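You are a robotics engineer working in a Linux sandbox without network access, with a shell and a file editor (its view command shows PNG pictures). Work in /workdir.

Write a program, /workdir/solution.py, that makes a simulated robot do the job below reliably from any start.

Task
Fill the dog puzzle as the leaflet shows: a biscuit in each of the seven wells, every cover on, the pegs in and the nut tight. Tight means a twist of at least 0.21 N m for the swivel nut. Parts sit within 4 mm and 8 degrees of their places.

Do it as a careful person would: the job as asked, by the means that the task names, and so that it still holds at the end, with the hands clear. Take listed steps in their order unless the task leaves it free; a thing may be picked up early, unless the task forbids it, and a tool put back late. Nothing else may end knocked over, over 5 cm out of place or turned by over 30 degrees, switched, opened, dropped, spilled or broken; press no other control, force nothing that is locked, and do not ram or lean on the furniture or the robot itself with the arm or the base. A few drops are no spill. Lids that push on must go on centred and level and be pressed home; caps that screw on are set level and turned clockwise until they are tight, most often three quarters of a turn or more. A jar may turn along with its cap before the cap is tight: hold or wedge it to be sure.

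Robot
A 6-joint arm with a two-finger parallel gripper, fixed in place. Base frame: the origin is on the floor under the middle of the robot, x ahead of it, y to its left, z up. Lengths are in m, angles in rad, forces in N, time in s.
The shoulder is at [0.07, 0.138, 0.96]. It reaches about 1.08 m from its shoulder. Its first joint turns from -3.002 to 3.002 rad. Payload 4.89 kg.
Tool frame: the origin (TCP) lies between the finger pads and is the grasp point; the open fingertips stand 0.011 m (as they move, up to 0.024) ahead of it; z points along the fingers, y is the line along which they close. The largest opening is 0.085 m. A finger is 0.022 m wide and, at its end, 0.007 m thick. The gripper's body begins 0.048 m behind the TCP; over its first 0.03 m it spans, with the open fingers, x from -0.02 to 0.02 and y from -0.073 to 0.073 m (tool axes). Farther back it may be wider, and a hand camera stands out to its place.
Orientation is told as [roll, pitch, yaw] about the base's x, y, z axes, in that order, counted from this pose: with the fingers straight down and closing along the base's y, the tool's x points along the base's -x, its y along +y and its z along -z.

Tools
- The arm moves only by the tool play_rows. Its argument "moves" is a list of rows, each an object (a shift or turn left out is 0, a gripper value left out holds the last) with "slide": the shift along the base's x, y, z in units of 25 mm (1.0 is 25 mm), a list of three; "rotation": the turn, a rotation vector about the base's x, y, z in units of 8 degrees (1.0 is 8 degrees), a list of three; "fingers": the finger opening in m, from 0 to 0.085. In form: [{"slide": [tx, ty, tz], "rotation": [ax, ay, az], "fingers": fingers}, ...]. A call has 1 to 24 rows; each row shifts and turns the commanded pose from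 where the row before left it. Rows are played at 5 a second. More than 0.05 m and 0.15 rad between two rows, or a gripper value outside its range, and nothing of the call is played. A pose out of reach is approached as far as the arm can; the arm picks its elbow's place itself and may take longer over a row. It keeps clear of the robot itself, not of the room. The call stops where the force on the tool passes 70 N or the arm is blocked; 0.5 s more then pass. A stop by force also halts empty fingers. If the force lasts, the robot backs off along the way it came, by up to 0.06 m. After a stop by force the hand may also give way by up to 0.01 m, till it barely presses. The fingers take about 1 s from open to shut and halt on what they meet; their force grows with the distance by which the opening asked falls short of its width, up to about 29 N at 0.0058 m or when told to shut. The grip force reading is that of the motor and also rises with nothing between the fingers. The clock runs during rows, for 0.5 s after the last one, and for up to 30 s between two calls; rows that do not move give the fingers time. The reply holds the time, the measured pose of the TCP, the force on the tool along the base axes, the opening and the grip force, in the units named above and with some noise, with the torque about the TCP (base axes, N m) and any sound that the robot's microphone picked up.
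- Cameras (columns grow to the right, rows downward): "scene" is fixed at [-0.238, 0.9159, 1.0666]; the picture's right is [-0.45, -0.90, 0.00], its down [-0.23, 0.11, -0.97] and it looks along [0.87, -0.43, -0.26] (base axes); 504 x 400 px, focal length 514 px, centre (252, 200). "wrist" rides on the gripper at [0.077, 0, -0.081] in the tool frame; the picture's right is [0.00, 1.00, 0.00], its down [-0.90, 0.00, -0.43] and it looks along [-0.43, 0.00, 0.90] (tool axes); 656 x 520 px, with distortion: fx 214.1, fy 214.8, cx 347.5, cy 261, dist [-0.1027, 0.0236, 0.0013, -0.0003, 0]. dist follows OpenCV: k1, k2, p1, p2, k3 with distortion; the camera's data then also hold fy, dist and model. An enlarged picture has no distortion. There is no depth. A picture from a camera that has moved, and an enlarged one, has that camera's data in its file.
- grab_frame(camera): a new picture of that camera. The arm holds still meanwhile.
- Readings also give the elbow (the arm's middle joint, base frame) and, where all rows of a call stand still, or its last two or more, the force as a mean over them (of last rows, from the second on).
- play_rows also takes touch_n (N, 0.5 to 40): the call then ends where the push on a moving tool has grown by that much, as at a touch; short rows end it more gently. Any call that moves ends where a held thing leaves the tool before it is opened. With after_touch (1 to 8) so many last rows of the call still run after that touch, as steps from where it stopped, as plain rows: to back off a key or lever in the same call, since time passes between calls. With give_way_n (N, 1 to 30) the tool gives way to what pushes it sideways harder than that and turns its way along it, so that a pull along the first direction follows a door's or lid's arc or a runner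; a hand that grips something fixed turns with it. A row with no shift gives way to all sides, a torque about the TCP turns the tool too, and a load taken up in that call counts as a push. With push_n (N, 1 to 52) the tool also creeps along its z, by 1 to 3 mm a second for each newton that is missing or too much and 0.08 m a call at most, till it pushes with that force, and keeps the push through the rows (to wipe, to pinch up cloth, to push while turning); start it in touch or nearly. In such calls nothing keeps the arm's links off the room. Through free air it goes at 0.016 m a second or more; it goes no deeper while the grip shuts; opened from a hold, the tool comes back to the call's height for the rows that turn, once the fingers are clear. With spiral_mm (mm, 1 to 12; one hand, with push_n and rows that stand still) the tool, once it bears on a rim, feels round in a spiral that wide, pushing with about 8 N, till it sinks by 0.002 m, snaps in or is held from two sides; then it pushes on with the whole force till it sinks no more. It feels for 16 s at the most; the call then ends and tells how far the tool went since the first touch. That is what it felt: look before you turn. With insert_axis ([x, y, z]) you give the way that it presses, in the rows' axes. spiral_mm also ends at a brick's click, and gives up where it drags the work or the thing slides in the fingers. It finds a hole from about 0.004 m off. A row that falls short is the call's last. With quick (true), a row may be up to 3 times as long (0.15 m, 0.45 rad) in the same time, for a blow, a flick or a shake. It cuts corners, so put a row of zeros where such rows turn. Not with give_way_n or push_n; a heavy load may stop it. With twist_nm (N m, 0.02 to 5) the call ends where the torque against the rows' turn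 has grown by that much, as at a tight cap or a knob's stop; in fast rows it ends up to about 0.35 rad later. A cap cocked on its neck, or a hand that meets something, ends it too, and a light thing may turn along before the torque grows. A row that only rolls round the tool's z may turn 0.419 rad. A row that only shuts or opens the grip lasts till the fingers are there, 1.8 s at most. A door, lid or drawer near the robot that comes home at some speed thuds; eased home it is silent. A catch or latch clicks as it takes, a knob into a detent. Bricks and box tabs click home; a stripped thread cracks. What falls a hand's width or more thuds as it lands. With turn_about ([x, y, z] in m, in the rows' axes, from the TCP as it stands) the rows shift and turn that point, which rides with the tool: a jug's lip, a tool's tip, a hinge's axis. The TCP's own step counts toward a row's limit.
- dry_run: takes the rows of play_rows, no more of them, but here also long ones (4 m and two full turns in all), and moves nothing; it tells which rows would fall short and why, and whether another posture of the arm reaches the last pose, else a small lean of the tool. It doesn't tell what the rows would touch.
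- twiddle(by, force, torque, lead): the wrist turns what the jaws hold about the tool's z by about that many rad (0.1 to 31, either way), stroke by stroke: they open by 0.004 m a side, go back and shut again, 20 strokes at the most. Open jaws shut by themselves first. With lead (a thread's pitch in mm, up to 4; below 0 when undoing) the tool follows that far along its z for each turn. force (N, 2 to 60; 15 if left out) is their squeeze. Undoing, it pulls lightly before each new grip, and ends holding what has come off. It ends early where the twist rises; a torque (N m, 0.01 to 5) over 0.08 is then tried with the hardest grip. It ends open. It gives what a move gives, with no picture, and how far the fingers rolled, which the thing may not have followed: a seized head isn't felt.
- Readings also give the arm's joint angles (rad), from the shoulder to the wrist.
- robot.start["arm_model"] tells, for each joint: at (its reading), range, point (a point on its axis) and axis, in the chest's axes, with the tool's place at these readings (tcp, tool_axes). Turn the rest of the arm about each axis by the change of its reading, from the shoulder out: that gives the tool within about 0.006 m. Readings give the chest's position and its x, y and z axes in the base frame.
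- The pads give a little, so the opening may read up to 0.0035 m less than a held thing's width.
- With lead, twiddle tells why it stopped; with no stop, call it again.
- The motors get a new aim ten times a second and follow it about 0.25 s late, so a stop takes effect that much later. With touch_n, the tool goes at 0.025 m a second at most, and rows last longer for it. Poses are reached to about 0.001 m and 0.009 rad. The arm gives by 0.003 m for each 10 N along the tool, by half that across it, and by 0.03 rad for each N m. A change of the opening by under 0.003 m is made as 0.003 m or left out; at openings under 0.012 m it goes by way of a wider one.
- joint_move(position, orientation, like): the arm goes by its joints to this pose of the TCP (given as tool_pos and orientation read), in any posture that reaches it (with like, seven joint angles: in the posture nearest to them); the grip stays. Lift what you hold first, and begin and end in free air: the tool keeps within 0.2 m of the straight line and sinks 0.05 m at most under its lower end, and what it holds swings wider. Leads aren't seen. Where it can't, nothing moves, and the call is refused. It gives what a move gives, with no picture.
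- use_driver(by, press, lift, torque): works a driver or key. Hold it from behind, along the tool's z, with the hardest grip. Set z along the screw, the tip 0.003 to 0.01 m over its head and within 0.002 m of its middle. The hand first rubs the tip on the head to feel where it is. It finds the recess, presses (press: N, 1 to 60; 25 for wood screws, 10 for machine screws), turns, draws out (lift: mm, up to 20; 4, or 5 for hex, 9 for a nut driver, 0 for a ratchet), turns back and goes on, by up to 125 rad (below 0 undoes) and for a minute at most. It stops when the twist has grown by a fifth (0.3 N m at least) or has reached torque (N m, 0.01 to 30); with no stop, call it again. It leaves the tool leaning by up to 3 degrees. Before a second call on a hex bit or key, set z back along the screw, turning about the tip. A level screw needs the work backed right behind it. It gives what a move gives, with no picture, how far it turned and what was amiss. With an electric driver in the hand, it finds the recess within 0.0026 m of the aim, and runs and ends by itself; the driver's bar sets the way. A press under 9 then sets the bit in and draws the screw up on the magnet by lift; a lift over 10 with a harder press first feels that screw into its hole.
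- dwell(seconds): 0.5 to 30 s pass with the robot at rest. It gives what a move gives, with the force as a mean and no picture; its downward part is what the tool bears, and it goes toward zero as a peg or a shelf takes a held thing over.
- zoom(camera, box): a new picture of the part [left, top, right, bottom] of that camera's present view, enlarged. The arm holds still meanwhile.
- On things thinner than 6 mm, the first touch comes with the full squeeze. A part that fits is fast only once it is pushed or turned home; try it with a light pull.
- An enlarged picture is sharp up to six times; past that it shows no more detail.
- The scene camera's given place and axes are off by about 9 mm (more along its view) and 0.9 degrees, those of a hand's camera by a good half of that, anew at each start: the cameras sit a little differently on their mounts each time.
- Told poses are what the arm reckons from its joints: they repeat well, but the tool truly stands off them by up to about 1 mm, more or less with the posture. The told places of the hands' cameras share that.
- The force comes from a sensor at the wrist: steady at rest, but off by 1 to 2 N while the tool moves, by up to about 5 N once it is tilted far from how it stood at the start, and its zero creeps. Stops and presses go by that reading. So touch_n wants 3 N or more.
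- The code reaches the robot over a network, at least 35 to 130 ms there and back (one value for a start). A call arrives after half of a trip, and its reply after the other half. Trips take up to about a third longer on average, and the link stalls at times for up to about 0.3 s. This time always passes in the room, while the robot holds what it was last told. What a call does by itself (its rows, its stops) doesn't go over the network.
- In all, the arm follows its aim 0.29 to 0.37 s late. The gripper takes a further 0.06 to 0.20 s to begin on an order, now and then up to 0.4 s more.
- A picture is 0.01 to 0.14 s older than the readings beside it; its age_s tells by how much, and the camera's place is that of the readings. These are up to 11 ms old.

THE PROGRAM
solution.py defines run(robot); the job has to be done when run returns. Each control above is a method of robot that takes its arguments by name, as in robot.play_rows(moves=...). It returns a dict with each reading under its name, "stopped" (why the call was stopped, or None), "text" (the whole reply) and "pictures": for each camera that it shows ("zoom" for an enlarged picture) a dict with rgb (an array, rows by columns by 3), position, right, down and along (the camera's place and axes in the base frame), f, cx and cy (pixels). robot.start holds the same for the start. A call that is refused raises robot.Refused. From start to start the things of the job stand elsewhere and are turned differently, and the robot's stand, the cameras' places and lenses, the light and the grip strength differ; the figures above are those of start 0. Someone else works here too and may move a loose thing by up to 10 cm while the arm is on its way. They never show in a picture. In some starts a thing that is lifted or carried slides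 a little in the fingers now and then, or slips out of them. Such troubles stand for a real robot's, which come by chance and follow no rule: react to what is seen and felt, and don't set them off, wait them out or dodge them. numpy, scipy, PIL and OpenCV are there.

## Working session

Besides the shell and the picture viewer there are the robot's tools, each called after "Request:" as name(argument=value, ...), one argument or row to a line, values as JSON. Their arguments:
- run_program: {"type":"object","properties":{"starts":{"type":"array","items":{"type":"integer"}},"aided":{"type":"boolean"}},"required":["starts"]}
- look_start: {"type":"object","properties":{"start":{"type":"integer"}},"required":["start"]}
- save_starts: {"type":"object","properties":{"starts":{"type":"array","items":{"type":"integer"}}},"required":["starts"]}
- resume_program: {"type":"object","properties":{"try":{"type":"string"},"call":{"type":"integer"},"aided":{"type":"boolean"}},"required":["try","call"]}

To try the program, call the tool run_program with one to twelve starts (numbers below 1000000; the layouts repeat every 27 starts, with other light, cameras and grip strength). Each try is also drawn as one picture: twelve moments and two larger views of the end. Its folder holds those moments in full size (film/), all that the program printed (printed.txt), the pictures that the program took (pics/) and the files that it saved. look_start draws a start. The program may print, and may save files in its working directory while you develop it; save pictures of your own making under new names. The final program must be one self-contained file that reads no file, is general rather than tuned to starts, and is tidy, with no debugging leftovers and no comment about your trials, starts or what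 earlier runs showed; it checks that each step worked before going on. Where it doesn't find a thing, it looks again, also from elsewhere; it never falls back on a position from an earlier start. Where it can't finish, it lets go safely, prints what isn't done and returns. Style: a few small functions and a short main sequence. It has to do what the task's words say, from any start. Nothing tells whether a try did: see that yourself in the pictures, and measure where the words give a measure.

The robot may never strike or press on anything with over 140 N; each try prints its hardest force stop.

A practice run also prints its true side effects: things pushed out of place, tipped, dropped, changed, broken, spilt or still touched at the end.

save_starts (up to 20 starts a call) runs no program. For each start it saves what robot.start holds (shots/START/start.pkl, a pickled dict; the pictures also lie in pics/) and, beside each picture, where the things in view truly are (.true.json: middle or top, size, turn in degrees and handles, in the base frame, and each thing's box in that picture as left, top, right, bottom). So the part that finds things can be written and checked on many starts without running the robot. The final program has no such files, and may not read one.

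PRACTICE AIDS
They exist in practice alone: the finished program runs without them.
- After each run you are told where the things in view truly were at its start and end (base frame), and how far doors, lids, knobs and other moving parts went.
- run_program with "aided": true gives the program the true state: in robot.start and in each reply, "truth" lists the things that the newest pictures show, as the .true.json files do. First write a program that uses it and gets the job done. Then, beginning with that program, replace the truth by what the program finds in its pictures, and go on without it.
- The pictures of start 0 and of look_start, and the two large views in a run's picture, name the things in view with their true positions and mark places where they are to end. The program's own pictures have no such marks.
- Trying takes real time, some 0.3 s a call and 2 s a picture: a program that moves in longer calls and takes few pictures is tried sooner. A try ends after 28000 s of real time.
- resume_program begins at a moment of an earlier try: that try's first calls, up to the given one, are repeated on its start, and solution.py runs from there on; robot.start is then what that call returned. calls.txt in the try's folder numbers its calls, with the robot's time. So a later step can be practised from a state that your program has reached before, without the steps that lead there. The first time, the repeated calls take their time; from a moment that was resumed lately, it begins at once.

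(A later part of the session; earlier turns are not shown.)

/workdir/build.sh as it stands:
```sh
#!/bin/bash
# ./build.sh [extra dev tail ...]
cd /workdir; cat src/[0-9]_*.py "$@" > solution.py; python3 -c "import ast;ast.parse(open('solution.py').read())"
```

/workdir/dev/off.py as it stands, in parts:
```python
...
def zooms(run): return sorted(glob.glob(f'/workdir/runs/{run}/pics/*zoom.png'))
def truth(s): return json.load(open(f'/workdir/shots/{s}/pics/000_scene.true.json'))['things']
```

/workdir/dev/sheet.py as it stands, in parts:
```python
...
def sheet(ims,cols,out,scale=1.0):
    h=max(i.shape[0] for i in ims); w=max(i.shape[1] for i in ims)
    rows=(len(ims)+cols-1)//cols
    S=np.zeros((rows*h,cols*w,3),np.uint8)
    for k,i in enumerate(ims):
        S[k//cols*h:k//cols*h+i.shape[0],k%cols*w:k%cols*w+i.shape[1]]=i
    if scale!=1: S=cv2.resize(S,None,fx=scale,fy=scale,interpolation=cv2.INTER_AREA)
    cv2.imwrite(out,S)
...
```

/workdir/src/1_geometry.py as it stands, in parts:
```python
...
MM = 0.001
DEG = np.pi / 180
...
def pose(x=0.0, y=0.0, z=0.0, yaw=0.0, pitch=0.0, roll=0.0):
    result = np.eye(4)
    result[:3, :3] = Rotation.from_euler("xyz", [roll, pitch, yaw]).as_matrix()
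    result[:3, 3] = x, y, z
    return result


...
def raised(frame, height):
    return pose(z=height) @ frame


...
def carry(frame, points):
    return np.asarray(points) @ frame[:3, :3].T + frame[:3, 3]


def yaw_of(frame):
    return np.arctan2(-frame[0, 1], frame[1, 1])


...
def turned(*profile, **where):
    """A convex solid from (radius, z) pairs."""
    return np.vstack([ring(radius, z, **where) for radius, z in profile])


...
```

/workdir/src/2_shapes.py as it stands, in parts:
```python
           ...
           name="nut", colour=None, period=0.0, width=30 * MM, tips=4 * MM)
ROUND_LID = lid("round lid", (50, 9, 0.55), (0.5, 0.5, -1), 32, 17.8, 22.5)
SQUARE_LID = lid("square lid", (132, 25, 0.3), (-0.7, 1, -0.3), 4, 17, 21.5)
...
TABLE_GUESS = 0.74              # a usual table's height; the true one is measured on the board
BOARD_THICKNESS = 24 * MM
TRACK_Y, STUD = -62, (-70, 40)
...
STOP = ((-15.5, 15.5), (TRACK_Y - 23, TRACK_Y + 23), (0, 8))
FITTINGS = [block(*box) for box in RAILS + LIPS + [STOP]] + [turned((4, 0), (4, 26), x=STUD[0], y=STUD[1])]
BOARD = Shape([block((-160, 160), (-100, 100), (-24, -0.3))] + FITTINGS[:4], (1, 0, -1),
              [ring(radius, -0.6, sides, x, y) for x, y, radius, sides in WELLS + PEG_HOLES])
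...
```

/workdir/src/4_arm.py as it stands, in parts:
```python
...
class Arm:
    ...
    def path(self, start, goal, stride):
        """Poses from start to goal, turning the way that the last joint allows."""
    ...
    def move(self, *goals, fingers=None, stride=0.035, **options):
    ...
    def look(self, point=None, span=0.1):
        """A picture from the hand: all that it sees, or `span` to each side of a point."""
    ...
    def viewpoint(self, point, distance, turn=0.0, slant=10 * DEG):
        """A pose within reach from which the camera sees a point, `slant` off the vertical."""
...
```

```bash
cd /workdir; cat src/3_vision.py src/4_arm.py src/5_job.py; cat dev/off.py dev/sheet.py
```

```text
# ---------------------------------------------------------------- pictures

def camera_frame(picture):
    frame = np.eye(4)
    axes = np.column_stack([picture["right"], picture["down"], picture["along"]])
    frame[:3, :3] = Rotation.from_matrix(axes).as_matrix()
    frame[:3, 3] = picture["position"]
    return frame


def white_balance(rgb):
    """Channel gains that make the dull parts of a picture grey."""
    pixels = rgb.reshape(-1, 3)[::7].astype(np.float32) + 1
    pixels = pixels[(pixels.min(1) > 50) & (pixels.max(1) < 230)]
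    shares = pixels / pixels.mean(1, keepdims=True)
    dull = np.abs(shares - np.median(shares, 0)).max(1) < 0.06
    return (1 / np.median(shares[dull], 0)).astype(np.float32)


class View:
    """An undistorted picture, its camera, and what the gripper hides in it."""

    def __init__(self, picture, gains, fix=np.eye(4), hand=None, opening=0.0):
        self.told = camera_frame(picture)
        self.camera = self.told @ fix
        self.f = picture["f"]
        self.centre = np.array([picture["cx"], picture["cy"]]) - 0.5
        self.hand = hand
        rgb = cv2.GaussianBlur(picture["rgb"].astype(np.float32), (0, 0), 0.8) * gains
        self.log = np.log(rgb + 8)
        self.hue, self.saturation, self.value = cv2.split(cv2.cvtColor(rgb, cv2.COLOR_RGB2HSV))
        self.hidden = np.zeros(rgb.shape[:2], bool)
        if hand is not None:
            self.hidden = self.cover(hand, gripper_solids(opening))

    def project(self, points, camera=None):
        camera = self.camera if camera is None else camera
        local = (np.asarray(points) - camera[:3, 3]) @ camera[:3, :3]
        return local[..., :2] / np.maximum(local[..., 2:], 0.004) * self.f + self.centre

    def ground(self, pixels, z):
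        """Where the rays through these pixels meet the level z."""
        flat = (np.asarray(pixels, float) - self.centre) / self.f
        rays = np.concatenate([flat, np.ones_like(flat[..., :1])], -1) @ self.camera[:3, :3].T
        origin = self.camera[:3, 3]
        return origin + rays * (z - origin[2]) / np.minimum(rays[..., 2:], -0.02)

    def scale(self, point):
        """Pixels to the metre at a point."""
        return self.f / max((point - self.camera[:3, 3]) @ self.camera[:3, 2], 0.02)

    def cover(self, frame, solids):
        """The pixels that convex solids cover."""
        mask = np.zeros(self.hue.shape, np.uint8)
        for solid in solids:
            pixels = np.clip(self.project(carry(frame, solid)), -2e4, 2e4)
            hull = cv2.convexHull(np.round(pixels * 8).astype(np.int32))
            cv2.fillConvexPoly(mask, hull, 1, shift=3)
        return mask > 0

    def sample(self, plane, pixels, outside=np.nan):
        where = [pixels[..., 1], pixels[..., 0]]
        return map_coordinates(plane.astype(np.float32), where, order=1, cval=outside)

    def coloured(self, colour):
        """The pixels of a colour, given as (hue, spread of the hue, least saturation)."""
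        hue, spread, saturation = colour
        near = np.abs(wrap(self.hue - hue, 360)) < spread
        return near & (self.saturation > saturation) & (self.value > 18) & ~self.hidden


def blobs(mask, least=12):
    """The pixels (column, row) of each connected patch of a mask."""
    count, labels, stats, _ = cv2.connectedComponentsWithStats(mask.astype(np.uint8))
    for label in range(1, count):
        left, top, width, height, area = stats[label]
        if area >= least:
            rows, columns = np.nonzero(labels[top:top + height, left:left + width] == label)
            yield np.c_[columns + left, rows + top]


# ---------------------------------------------------------------- fitting shapes to edges

def trace(view, frame, corners, spacing):
    """Points along a closed line, and the picture's directions across it toward the outside."""
    pixels = view.project(carry(frame, corners))
    sides = np.roll(pixels, -1, 0) - pixels
    lengths = np.linalg.norm(sides, axis=1) + 1e-9
    ends = np.cumsum(lengths)
    along = np.arange(spacing / 2, ends[-1], max(spacing, ends[-1] / 400))
    side = np.searchsorted(ends, along)
    rest = ((ends[side] - along) / lengths[side])[:, None]
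    points = corners[side] * rest + np.roll(corners, -1, 0)[side] * (1 - rest)
    sense = np.sign(cv2.contourArea(pixels.astype(np.float32), oriented=True))
    return points, sense * np.c_[sides[side, 1], -sides[side, 0]] / lengths[side, None]


def outline(view, frame, solids, spacing):
    """Points and outward directions of the outline that convex solids have together."""
    hulls = [solid[cv2.convexHull(view.project(carry(frame, solid)).astype(np.float32),
                                  returnPoints=False)[:, 0]] for solid in solids]
    points, normals = map(np.vstack, zip(*(trace(view, frame, hull, spacing) for hull in hulls)))
    beyond = view.project(carry(frame, points)) + 2.5 * normals
    free = view.sample(view.cover(frame, solids), beyond, 0) < 0.01
    return points[free], normals[free]


def seek(view, frame, points, normals, plane, radius, hidden):
    """Where `plane` falls most steeply along each normal; unseen points are left out."""
    steps = np.arange(-radius - 1, radius + 1.1, 0.5)
    pixels = view.project(carry(frame, points))
    lines = pixels[:, None] + normals[:, None] * steps[None, :, None]
    seen = view.sample(hidden, lines, 1).max(1, initial=0) < 0.5
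    fall = -2 * np.gradient(view.sample(plane, lines[seen]), axis=1)
    best = (fall / (1 + (steps / (2 * radius)) ** 2))[:, 1:-1].argmax(1) + 1
    before, peak, after = (fall[np.arange(len(best)), best + k] for k in (-1, 0, 1))
    between = np.clip(0.5 * (before - after) / np.minimum(before - 2 * peak + after, -1e-6), -1, 1)
    found = pixels[seen] + normals[seen] * (steps[best] + 0.5 * between)[:, None]
    return points[seen], normals[seen], found, peak > 0.022


def match(view, frame, shape, radius, hidden=None):
    """Pairs points of a shape's outline and hole rims with edges within `radius` (m) of them."""
    hidden = view.hidden if hidden is None else hidden | view.hidden
    scale = view.scale(frame[:3, 3])
    reach, spacing = max(radius * scale, 2.0), np.clip(1.5 * MM * scale, 2.0, 7.0)
    contrast = view.log @ np.float32(shape.contrast)
    pairs = [seek(view, frame, *outline(view, frame, shape.solids, spacing), contrast, reach, hidden)]
    if shape.rims:
        rims = [trace(view, frame, rim, spacing / 2) for rim in shape.rims]
        points, normals = map(np.vstack, zip(*rims))
        pairs.append(seek(view, frame, points, -normals, view.log.mean(2), reach, hidden))
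    return tuple(np.concatenate(column) for column in zip(*pairs))


def misfit(view, frame, pairs, camera=None):
    """Signed pixel distances between the shape and the edges paired with it."""
    points, normals, found, clear = pairs
    return ((view.project(carry(frame, points), camera) - found) * normals).sum(1)[clear]


def fit(view, shape, frame, doubt, radii=(3 * MM, 1.5 * MM, 0.8 * MM), hidden=None, first=None):
    """The pose near `frame` that suits the picture, and the share of the shape's edges found.

    `doubt` tells how far each of the six coordinates may be off; `first` is where to begin.
    """
    doubt = np.asarray(doubt, float)
    step = np.zeros(6) if first is None else np.asarray(first, float)
    scale = view.scale(frame[:3, 3])
    for radius in radii:
        pairs = match(view, nudged(frame, step), shape, radius, hidden)
        if pairs[3].sum() < 12:
            return frame, 0.0
        soft = max(radius * scale / 5, 0.5)

        def costs(trial):
            errors = misfit(view, nudged(frame, trial), pairs) / soft
            return np.r_[np.sign(errors) * np.sqrt(np.log1p(errors ** 2)), 1.5 * trial / doubt]

        step = least_squares(costs, step, x_scale=doubt, max_nfev=12).x
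    errors = misfit(view, nudged(frame, step), pairs)
    return nudged(frame, step), (np.abs(errors) < max(0.35 * MM * scale, 1.0)).sum() / len(pairs[3])


# ---------------------------------------------------------------- finding the board

def disc(radius):
    return cv2.getStructuringElement(cv2.MORPH_ELLIPSE, (2 * radius + 1,) * 2)


def wooden_slabs(view, z):
    """Rough poses of the wide wooden patches at level z, the largest in the picture first."""
    line = np.arange(-1.2, 1.2, CELL)
    floor = np.stack([*np.meshgrid(line, line), np.full((len(line),) * 2, z)], -1)
    wood = (view.sample(view.coloured(WOOD), view.project(floor), 0) > 0.5).astype(np.uint8)
    wood = cv2.morphologyEx(cv2.morphologyEx(wood, cv2.MORPH_CLOSE, disc(2)), cv2.MORPH_OPEN, disc(10))
    slabs = []
    for cells in blobs(wood, 0.025 / CELL ** 2):
        middle, sides, angle = cv2.minAreaRect(line[cells].astype(np.float32))
        frame = pose(*middle, z, (angle + 90 * (sides[0] < sides[1])) * DEG)
        slabs.append((len(cells) * view.scale(frame[:3, 3]) ** 3, frame))
    return [frame for _, frame in sorted(slabs, key=lambda slab: -slab[0])]


def find_board(view, z):
    """The board's pose from a picture that shows it from above, or None."""
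    doubt = [20 * MM, 20 * MM, 10 * MM, 0.3 * DEG, 0.3 * DEG, 5 * DEG]
    radii = np.array([20, 12, 6, 3, 2]) * MM
    for rough in wooden_slabs(view, z):
        frame, share = max((fit(view, BOARD, rough @ pose(yaw=turn), doubt, radii) for turn in (0, np.pi)),
                           key=lambda result: result[1])
        if share > 0.6:
            return level(frame)
    return None


def level(frame):
    return pose(*frame[:3, 3], yaw_of(frame))


def calibrate(views, board):
    """The error of the hand camera's told place, the board's pose, and the share of edges found."""
    def unpack(values):
        return nudged(np.eye(4), values[:6]), board @ pose(*values[6:])

    values = np.zeros(10)
    doubt = np.r_[[6 * MM] * 3, [0.6 * DEG] * 3, [20 * MM] * 3, 3 * DEG]
    for radius in np.array([10, 6, 3, 1.5, 1.2]) * MM:
        fix, frame = unpack(values)
        for view in views:
            view.camera = view.told @ fix
        pairs = [match(view, frame, BOARD, radius) for view in views]

        def errors(trial):
            fix, frame = unpack(trial)
            return np.concatenate([misfit(view, frame, pair, view.told @ fix) / view.scale(frame[:3, 3])
                                   for view, pair in zip(views, pairs)])

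        values = least_squares(lambda trial: np.r_[errors(trial) / (radius / 4), trial / doubt],
                               values, x_scale=doubt, loss="cauchy").x
    share = (np.abs(errors(values)) < 0.8 * MM).sum() / max(sum(len(pair[3]) for pair in pairs), 1)
    return *unpack(values), share


# ---------------------------------------------------------------- the arm and its camera

class Arm:
    """Moves, grips and pictures; every move starts from the pose last measured."""

    def __init__(self, robot):
        self.robot = robot
        self.note(robot.start)
        self.lens = robot.start["pictures"]["wrist"]
        self.mount = inverse(self.hand) @ camera_frame(self.lens)
        self.gains = white_balance(self.lens["rgb"])
        self.fix = np.eye(4)
        model = robot.start["arm_model"]
        points, axes = np.array(model["point"]), np.array(model["axis"])
        self.base = points[0] + robot.start["chest position"]
        self.links = sum(np.linalg.norm(np.cross(points[b] - points[a], axes[1])) for a, b in ((1, 3), (3, 4)))
        self.sideways = (points[5] - points[0]) @ axes[1]
        self.wrist = abs((points[6] - points[5]) @ axes[5])
        self.length = abs((model["tcp"] - points[5]) @ axes[6])
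        self.roll_limit = model["range"][6][1] - 8 * DEG

    def note(self, reply):
        roll, pitch, yaw = reply["orientation"]
        self.hand = pose(*reply["tool_pos"], yaw, pitch, roll)
        self.opening = reply["gripper_width"]
        self.force = np.array(reply["contact_force"])
        return reply

    def bearing(self, point):
        """The first joint's angle that brings the wrist to a point."""
        x, y = point[:2] - self.base[:2]
        return np.arctan2(y, x) - np.arcsin(min(self.sideways / np.hypot(x, y), 1))

    def roll(self, hand):
        """How far the hand is turned from looking straight away from the robot."""
        return wrap(yaw_of(hand) - self.bearing(hand[:3, 3] + self.length * hand[:3, 2]))

    def slack(self, hand):
        """How much farther the arm could stretch at this pose."""
        wrist = hand[:3, 3] + self.length * hand[:3, 2]
        bearing = self.bearing(wrist)
        normal = np.array([-np.sin(bearing), np.cos(bearing), 0])
        outward = np.cross(normal, hand[:3, 2])
        joint = wrist - self.wrist * outward / np.linalg.norm(outward) - self.sideways * normal
        return self.links - np.linalg.norm(joint - self.base)

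    def reaches(self, hand, spare=8 * MM):
        return self.slack(hand) > spare and abs(self.roll(hand)) < self.roll_limit

    def path(self, start, goal, stride):
        """Poses from start to goal, turning the way that the last joint allows."""
        def lean(hand):
            return Rotation.from_matrix((pose(yaw=-yaw_of(hand)) @ hand)[:3, :3]).as_rotvec()

        turn = wrap(yaw_of(goal) - yaw_of(start))
        turn += 2 * np.pi * np.round((self.roll(goal) - self.roll(start) - turn) / (2 * np.pi))
        shift, first, tilt = goal[:3, 3] - start[:3, 3], lean(start), lean(goal) - lean(start)
        count = int(max(np.linalg.norm(shift) / stride, np.hypot(turn, np.linalg.norm(tilt)) / 0.13)) + 1
        return [nudged(pose(*(start[:3, 3] + part * shift), yaw_of(start) + part * turn),
                       np.r_[0, 0, 0, first + part * tilt]) for part in np.arange(1, count + 1) / count]

    def play(self, rows, **options):
        """Plays rows in as many calls as they need; tells why they stopped early, if they did."""
        for first in range(0, len(rows), 24):
            reply = self.note(self.robot.play_rows(moves=rows[first:first + 24], **options))
            if reply["stopped"]:
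                return reply["stopped"]
        return None

    def move(self, *goals, fingers=None, stride=0.035, **options):
        poses = [self.hand]
        for goal in goals:
            poses += self.path(poses[-1], goal, stride)
        rows = [{"slide": ((b[:3, 3] - a[:3, 3]) / 0.025).tolist(),
                 "rotation": (Rotation.from_matrix(b[:3, :3] @ a[:3, :3].T).as_rotvec() / (8 * DEG)).tolist()}
                for a, b in zip(poses, poses[1:])]
        if fingers is not None:
            rows[-1]["fingers"] = float(fingers)
        return self.play(rows, **options)

    def shift(self, vector, **options):
        return self.move(pose(*vector) @ self.hand, **options)

    def grip(self, opening):
        self.play([{"fingers": float(np.clip(opening, 0, 0.085))}])

    def look(self, point=None, span=0.1):
        """A picture from the hand: all that it sees, or `span` to each side of a point."""
        height, width = self.lens["rgb"].shape[:2]
        box = np.array([0, 0, width, height])
        if point is not None:
            local = carry(inverse(self.hand @ self.mount @ self.fix), point)
            flat = local[:2] / max(local[2], 0.02)
            k1, k2 = self.lens["dist"][:2]
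            square = min(flat @ flat, 3.0)
            middle = flat * (1 + k1 * square + k2 * square ** 2) * self.lens["f"]
            half = np.clip(span * self.lens["f"] / max(local[2], 0.02), height / 12, height / 2)
            half = np.array([half * width / height, half])
            middle = np.clip(middle + [self.lens["cx"], self.lens["cy"]], half, box[2:] - half)
            box = np.r_[middle - half, middle + half]
        picture = self.robot.zoom(camera="wrist", box=[int(round(v)) for v in box])["pictures"]["zoom"]
        self.hand = camera_frame(picture) @ inverse(self.mount)
        return View(picture, self.gains, self.fix, self.hand, self.opening)

    def viewpoint(self, point, distance, turn=0.0, slant=10 * DEG):
        """A pose within reach from which the camera sees a point, `slant` off the vertical."""
        yaw = self.bearing(point) + turn
        for extra in np.arange(0, 50, 2.5) * DEG:
            heading = pose(*point, yaw, -(slant + extra))
            hand = pose(yaw=yaw, pitch=min(20 * DEG - slant - extra, 15 * DEG))
            hand[:3, 3] = carry(heading, [0, 0, distance]) - hand[:3, :3] @ self.mount[:3, 3]
            if self.reaches(hand, 15 * MM):
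                break
        return hand


def run(robot):
    arm = Arm(robot)
    scene = robot.start["pictures"]["scene"]
    z = TABLE_GUESS + BOARD_THICKNESS
    rough = wooden_slabs(View(scene, white_balance(scene["rgb"])), z)[0]
    print('rough', rough[:3, 3], yaw_of(rough))
    over = arm.viewpoint(rough[:3, 3], 0.38, slant=8 * DEG)
    arm.move(over, fingers=0.085)
    arm.gains = white_balance(robot.zoom(camera='wrist', box=[190,100,500,340])['pictures']['zoom']['rgb'])
    whole = arm.look()
    for side in (-1, 1):
        arm.look(carry(pose(*rough[:3, 3], yaw_of(over)), [0, side * 0.33, 0]), 0.26)
    view = arm.look(rough[:3, 3], 0.21)
    board = find_board(view, z)
    print('board', board[:3, 3], yaw_of(board) / DEG)
    views = [view]
    for turn, slant in ((0, 42), (-70, 12), (0, 5), (70, 12)):
        hand = arm.viewpoint(board[:3, 3], 0.26, turn * DEG, slant * DEG)
        print(hand[:3, 3], arm.move(hand))
        views.append(arm.look(board[:3, 3], 0.19))
    fix, board, share = calibrate(views, board)
    print('cal', fix[:3, 3] / MM, Rotation.from_matrix(fix[:3, :3]).as_rotvec() / MM, board[:3, 3], yaw_of(board) / DEG, share)
    import pickle; pickle.dump((fix, board, arm.mount), open('cal.pkl', 'wb'))
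import sys; sys.path.insert(0,'/workdir')
from solution import *
import solution as S
import pickle,json,glob
from sheet import sheet
def pic(f):
    p=json.load(open(f[:-4]+'.json')); p['rgb']=cv2.imread(f)[:,:,::-1].copy(); return p
def zooms(run): return sorted(glob.glob(f'/workdir/runs/{run}/pics/*zoom.png'))
def truth(s): return json.load(open(f'/workdir/shots/{s}/pics/000_scene.true.json'))['things']
import sys,cv2,numpy as np,glob
def sheet(ims,cols,out,scale=1.0):
    h=max(i.shape[0] for i in ims); w=max(i.shape[1] for i in ims)
    rows=(len(ims)+cols-1)//cols
    S=np.zeros((rows*h,cols*w,3),np.uint8)
    for k,i in enumerate(ims):
        S[k//cols*h:k//cols*h+i.shape[0],k%cols*w:k%cols*w+i.shape[1]]=i
    if scale!=1: S=cv2.resize(S,None,fx=scale,fy=scale,interpolation=cv2.INTER_AREA)
    cv2.imwrite(out,S)
if __name__=='__main__':
    run=glob.glob(f'/workdir/runs/{int(sys.argv[1]):03d}_*')[0]
    cols=int(sys.argv[2]); scale=float(sys.argv[3]); ims=[]
    for n in sys.argv[4:]:
        rng=range(int(n.split('-')[0]),int(n.split('-')[-1])+1)
        for k in rng:
            for f in sorted(glob.glob(f'{run}/pics/{k:03d}_*.png')):
                im=cv2.imread(f); cv2.putText(im,str(k),(5,25),0,0.9,(0,255,255),2); ims.append(im)
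    sheet(ims,cols,'/workdir/view/a.png',scale)
```

View /workdir/start0/pics/000_scene.png

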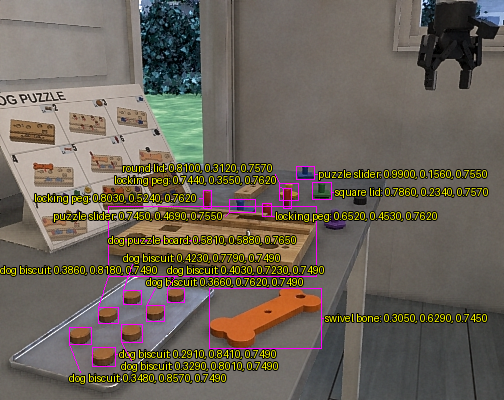

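```bash
cd /workdir; ls runs; python3 - <<'E'
import sys; sys.path.insert(0,'dev')
from off import *
ims=[cv2.imread(zooms(f'008_start{s}')[1]) for s in (0,1,4,6,8,15)]
sheet(ims,3,'view/a.png',1.0)
for t in truth(0): print(t)
E
```

```text
002_start1
003_start0
004_start11
005_start11
006_start11
007_start11
008_start0
008_start1
008_start15
008_start17
008_start18
008_start4
008_start6
008_start8
{'name': 'dog puzzle board', 'centre': [0.581, 0.588, 0.765], 'size': [0.32, 0.2, 0.05], 'yaw': 48.0, 'tilt': 0, 'foot_top_z': [0.74, 0.79], 'box': [108, 206, 316, 276]}
{'name': 'dog biscuit', 'centre': [0.291, 0.841, 0.749], 'size': [0.024, 0.024, 0.011], 'yaw': -27.0, 'tilt': 0, 'foot_top_z': [0.744, 0.755], 'box': [92, 347, 115, 366]}
{'name': 'dog biscuit', 'centre': [0.329, 0.801, 0.749], 'size': [0.024, 0.024, 0.011], 'yaw': -7.0, 'tilt': 0, 'foot_top_z': [0.744, 0.755], 'box': [121, 324, 142, 342]}
{'name': 'dog biscuit', 'centre': [0.366, 0.762, 0.749], 'size': [0.024, 0.024, 0.011], 'yaw': 13.0, 'tilt': 0, 'foot_top_z': [0.744, 0.755], 'box': [146, 305, 164, 321]}
{'name': 'dog biscuit', 'centre': [0.403, 0.723, 0.749], 'size': [0.024, 0.024, 0.011], 'yaw': 33.0, 'tilt': 0, 'foot_top_z': [0.744, 0.755], 'box': [167, 288, 184, 302]}
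{'name': 'dog biscuit', 'centre': [0.348, 0.857, 0.749], 'size': [0.024, 0.024, 0.011], 'yaw': 53.0, 'tilt': 0, 'foot_top_z': [0.744, 0.755], 'box': [69, 327, 91, 344]}
{'name': 'dog biscuit', 'centre': [0.386, 0.818, 0.749], 'size': [0.024, 0.024, 0.011], 'yaw': 73.0, 'tilt': 0, 'foot_top_z': [0.744, 0.755], 'box': [98, 307, 118, 323]}
{'name': 'dog biscuit', 'centre': [0.423, 0.779, 0.749], 'size': [0.024, 0.024, 0.011], 'yaw': 93.0, 'tilt': 0, 'foot_top_z': [0.744, 0.755], 'box': [123, 290, 141, 304]}
{'name': 'puzzle slider', 'centre': [0.745, 0.469, 0.755], 'size': [0.052, 0.044, 0.031], 'yaw': -137.0, 'tilt': 0, 'foot_top_z': [0.74, 0.771], 'box': [229, 199, 255, 212]}
{'name': 'puzzle slider', 'centre': [0.99, 0.156, 0.755], 'size': [0.052, 0.044, 0.031], 'yaw': -25.0, 'tilt': 0, 'foot_top_z': [0.74, 0.771], 'box': [296, 166, 314, 179]}
{'name': 'swivel bone', 'centre': [0.305, 0.629, 0.745], 'size': [0.16, 0.066, 0.01], 'yaw': 109.0, 'tilt': 0, 'foot_top_z': [0.74, 0.75], 'box': [209, 288, 321, 348]}
{'name': 'locking peg', 'centre': [0.803, 0.524, 0.762], 'size': [0.018, 0.018, 0.044], 'yaw': 96.0, 'tilt': 0, 'foot_top_z': [0.74, 0.784], 'box': [203, 190, 211, 208]}
{'name': 'locking peg', 'centre': [0.652, 0.453, 0.762], 'size': [0.018, 0.018, 0.044], 'yaw': 55.0, 'tilt': 0, 'foot_top_z': [0.74, 0.784], 'box': [262, 203, 271, 216]}
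{'name': 'locking peg', 'centre': [0.744, 0.355, 0.762], 'size': [0.018, 0.018, 0.044], 'yaw': 10.0, 'tilt': 0, 'foot_top_z': [0.74, 0.784], 'box': [283, 188, 291, 208]}
{'name': 'round lid', 'centre': [0.81, 0.312, 0.757], 'size': [0.045, 0.045, 0.035], 'yaw': -124.0, 'tilt': 0, 'foot_top_z': [0.74, 0.775], 'box': [279, 183, 298, 200]}
{'name': 'square lid', 'centre': [0.786, 0.234, 0.757], 'size': [0.043, 0.043, 0.035], 'yaw': 62.0, 'tilt': 0, 'foot_top_z': [0.74, 0.775], 'box': [312, 182, 331, 199]}
```

View /workdir/view/a.png

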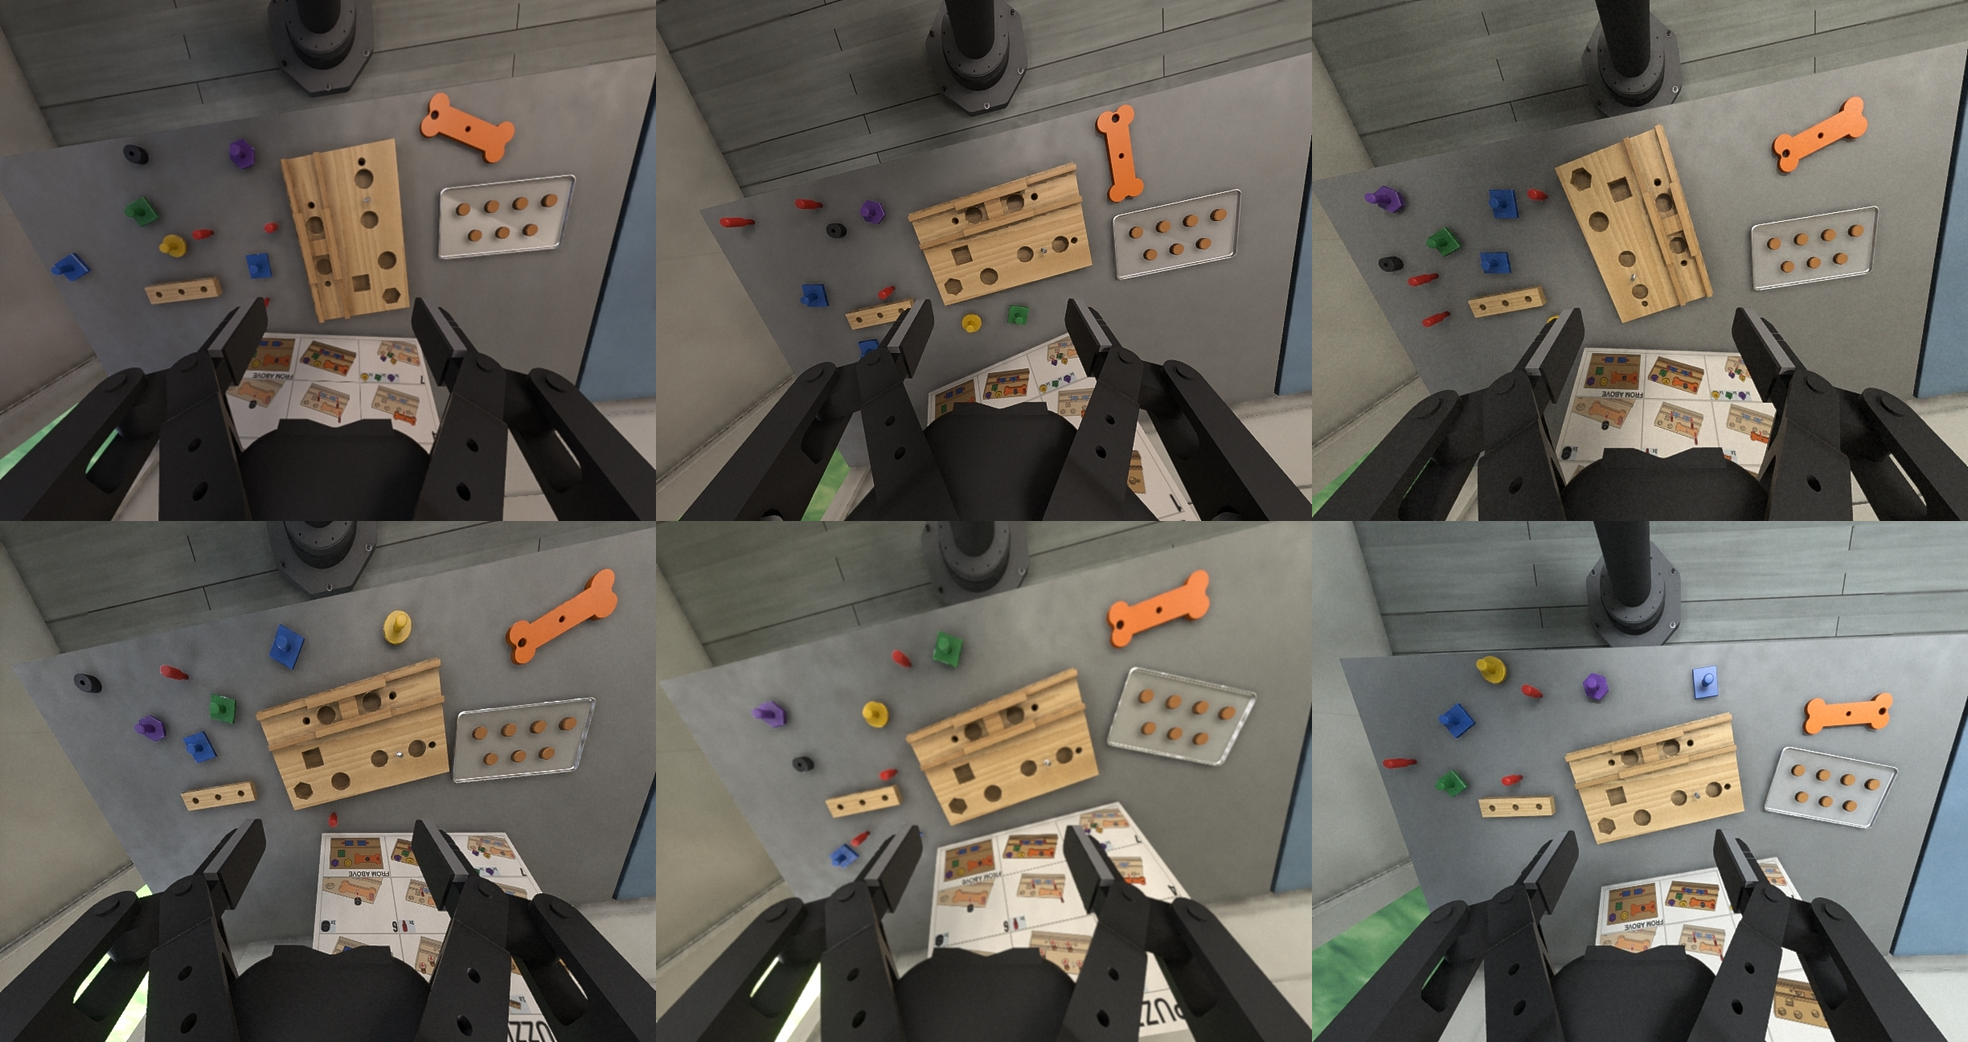

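```bash
cd /workdir; python3 - <<'E'
import re
s=open('src/2_shapes.py').read()
s=s.replace("BOARD_THICKNESS = 24 * MM","BOARD_THICKNESS = 26 * MM").replace("turned((4, 0), (4, 26)","turned((4, 0), (4, 24)").replace("(-24, -0.3)","(-26, -0.3)").replace('(50, 9, 0.55)','(46, 8, 0.5)')
open('src/2_shapes.py','w').write(s)
s=open('src/4_arm.py').read()
s=s.replace('''slant=10 * DEG):
        """A pose within reach from which the camera sees a point, `slant` off the vertical."""''','''slant=10 * DEG, ahead=20 * DEG):
        """A pose within reach from which the camera sees a point, `slant` off the vertical and
        `ahead` off the fingers' direction."""''').replace("min(20 * DEG - slant - extra","min(ahead - slant - extra")
open('src/4_arm.py','w').write(s)
s=open('src/5_job.py').read()
s=s.replace("    whole = arm.look()\n    for side in (-1, 1):\n        arm.look(carry(pose(*rough[:3, 3], yaw_of(over)), [0, side * 0.33, 0]), 0.26)\n","")
s=s.replace("    import pickle; pickle.dump((fix, board, arm.mount), open('cal.pkl', 'wb'))","""    arm.fix = fix
    import pickle; pickle.dump((fix, board, arm.mount, arm.gains), open('cal.pkl', 'wb'))
    arm.move(raised(arm.hand, 0.12), fingers=0.0)
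    mid = np.arctan2(*(board[:2, 3] - arm.base[:2])[::-1])
    for az in (30, 0, -30):
        aim = carry(pose(*arm.base[:2], board[2, 3] - BOARD_THICKNESS, mid + az * DEG), [0.8, 0, 0])
        hand = arm.viewpoint(aim, 0.44, 0, 22 * DEG, 6 * DEG)
        arm.move(hand)
        arm.look(aim, 0.3)
        if az == 0:
            arm.move(hand @ pose(y=0.04))
            arm.look(aim, 0.3)
""").replace("        print(hand[:3, 3], arm.move(hand))","        arm.move(hand)").replace("    print('rough', rough[:3, 3], yaw_of(rough))\n","").replace("    print('board', board[:3, 3], yaw_of(board) / DEG)\n","")
open('src/5_job.py','w').write(s)
E
./build.sh; cat src/5_job.py
```

```text
def run(robot):
    arm = Arm(robot)
    scene = robot.start["pictures"]["scene"]
    z = TABLE_GUESS + BOARD_THICKNESS
    rough = wooden_slabs(View(scene, white_balance(scene["rgb"])), z)[0]
    over = arm.viewpoint(rough[:3, 3], 0.38, slant=8 * DEG)
    arm.move(over, fingers=0.085)
    arm.gains = white_balance(robot.zoom(camera='wrist', box=[190,100,500,340])['pictures']['zoom']['rgb'])
    view = arm.look(rough[:3, 3], 0.21)
    board = find_board(view, z)
    views = [view]
    for turn, slant in ((0, 42), (-70, 12), (0, 5), (70, 12)):
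        hand = arm.viewpoint(board[:3, 3], 0.26, turn * DEG, slant * DEG)
        arm.move(hand)
        views.append(arm.look(board[:3, 3], 0.19))
    fix, board, share = calibrate(views, board)
    print('cal', fix[:3, 3] / MM, Rotation.from_matrix(fix[:3, :3]).as_rotvec() / MM, board[:3, 3], yaw_of(board) / DEG, share)
    arm.fix = fix
    import pickle; pickle.dump((fix, board, arm.mount, arm.gains), open('cal.pkl', 'wb'))
    arm.move(raised(arm.hand, 0.12), fingers=0.0)
    mid = np.arctan2(*(board[:2, 3] - arm.base[:2])[::-1])
    for az in (30, 0, -30):
        aim = carry(pose(*arm.base[:2], board[2, 3] - BOARD_THICKNESS, mid + az * DEG), [0.8, 0, 0])
        hand = arm.viewpoint(aim, 0.44, 0, 22 * DEG, 6 * DEG)
        arm.move(hand)
        arm.look(aim, 0.3)
        if az == 0:
            arm.move(hand @ pose(y=0.04))
            arm.look(aim, 0.3)
```

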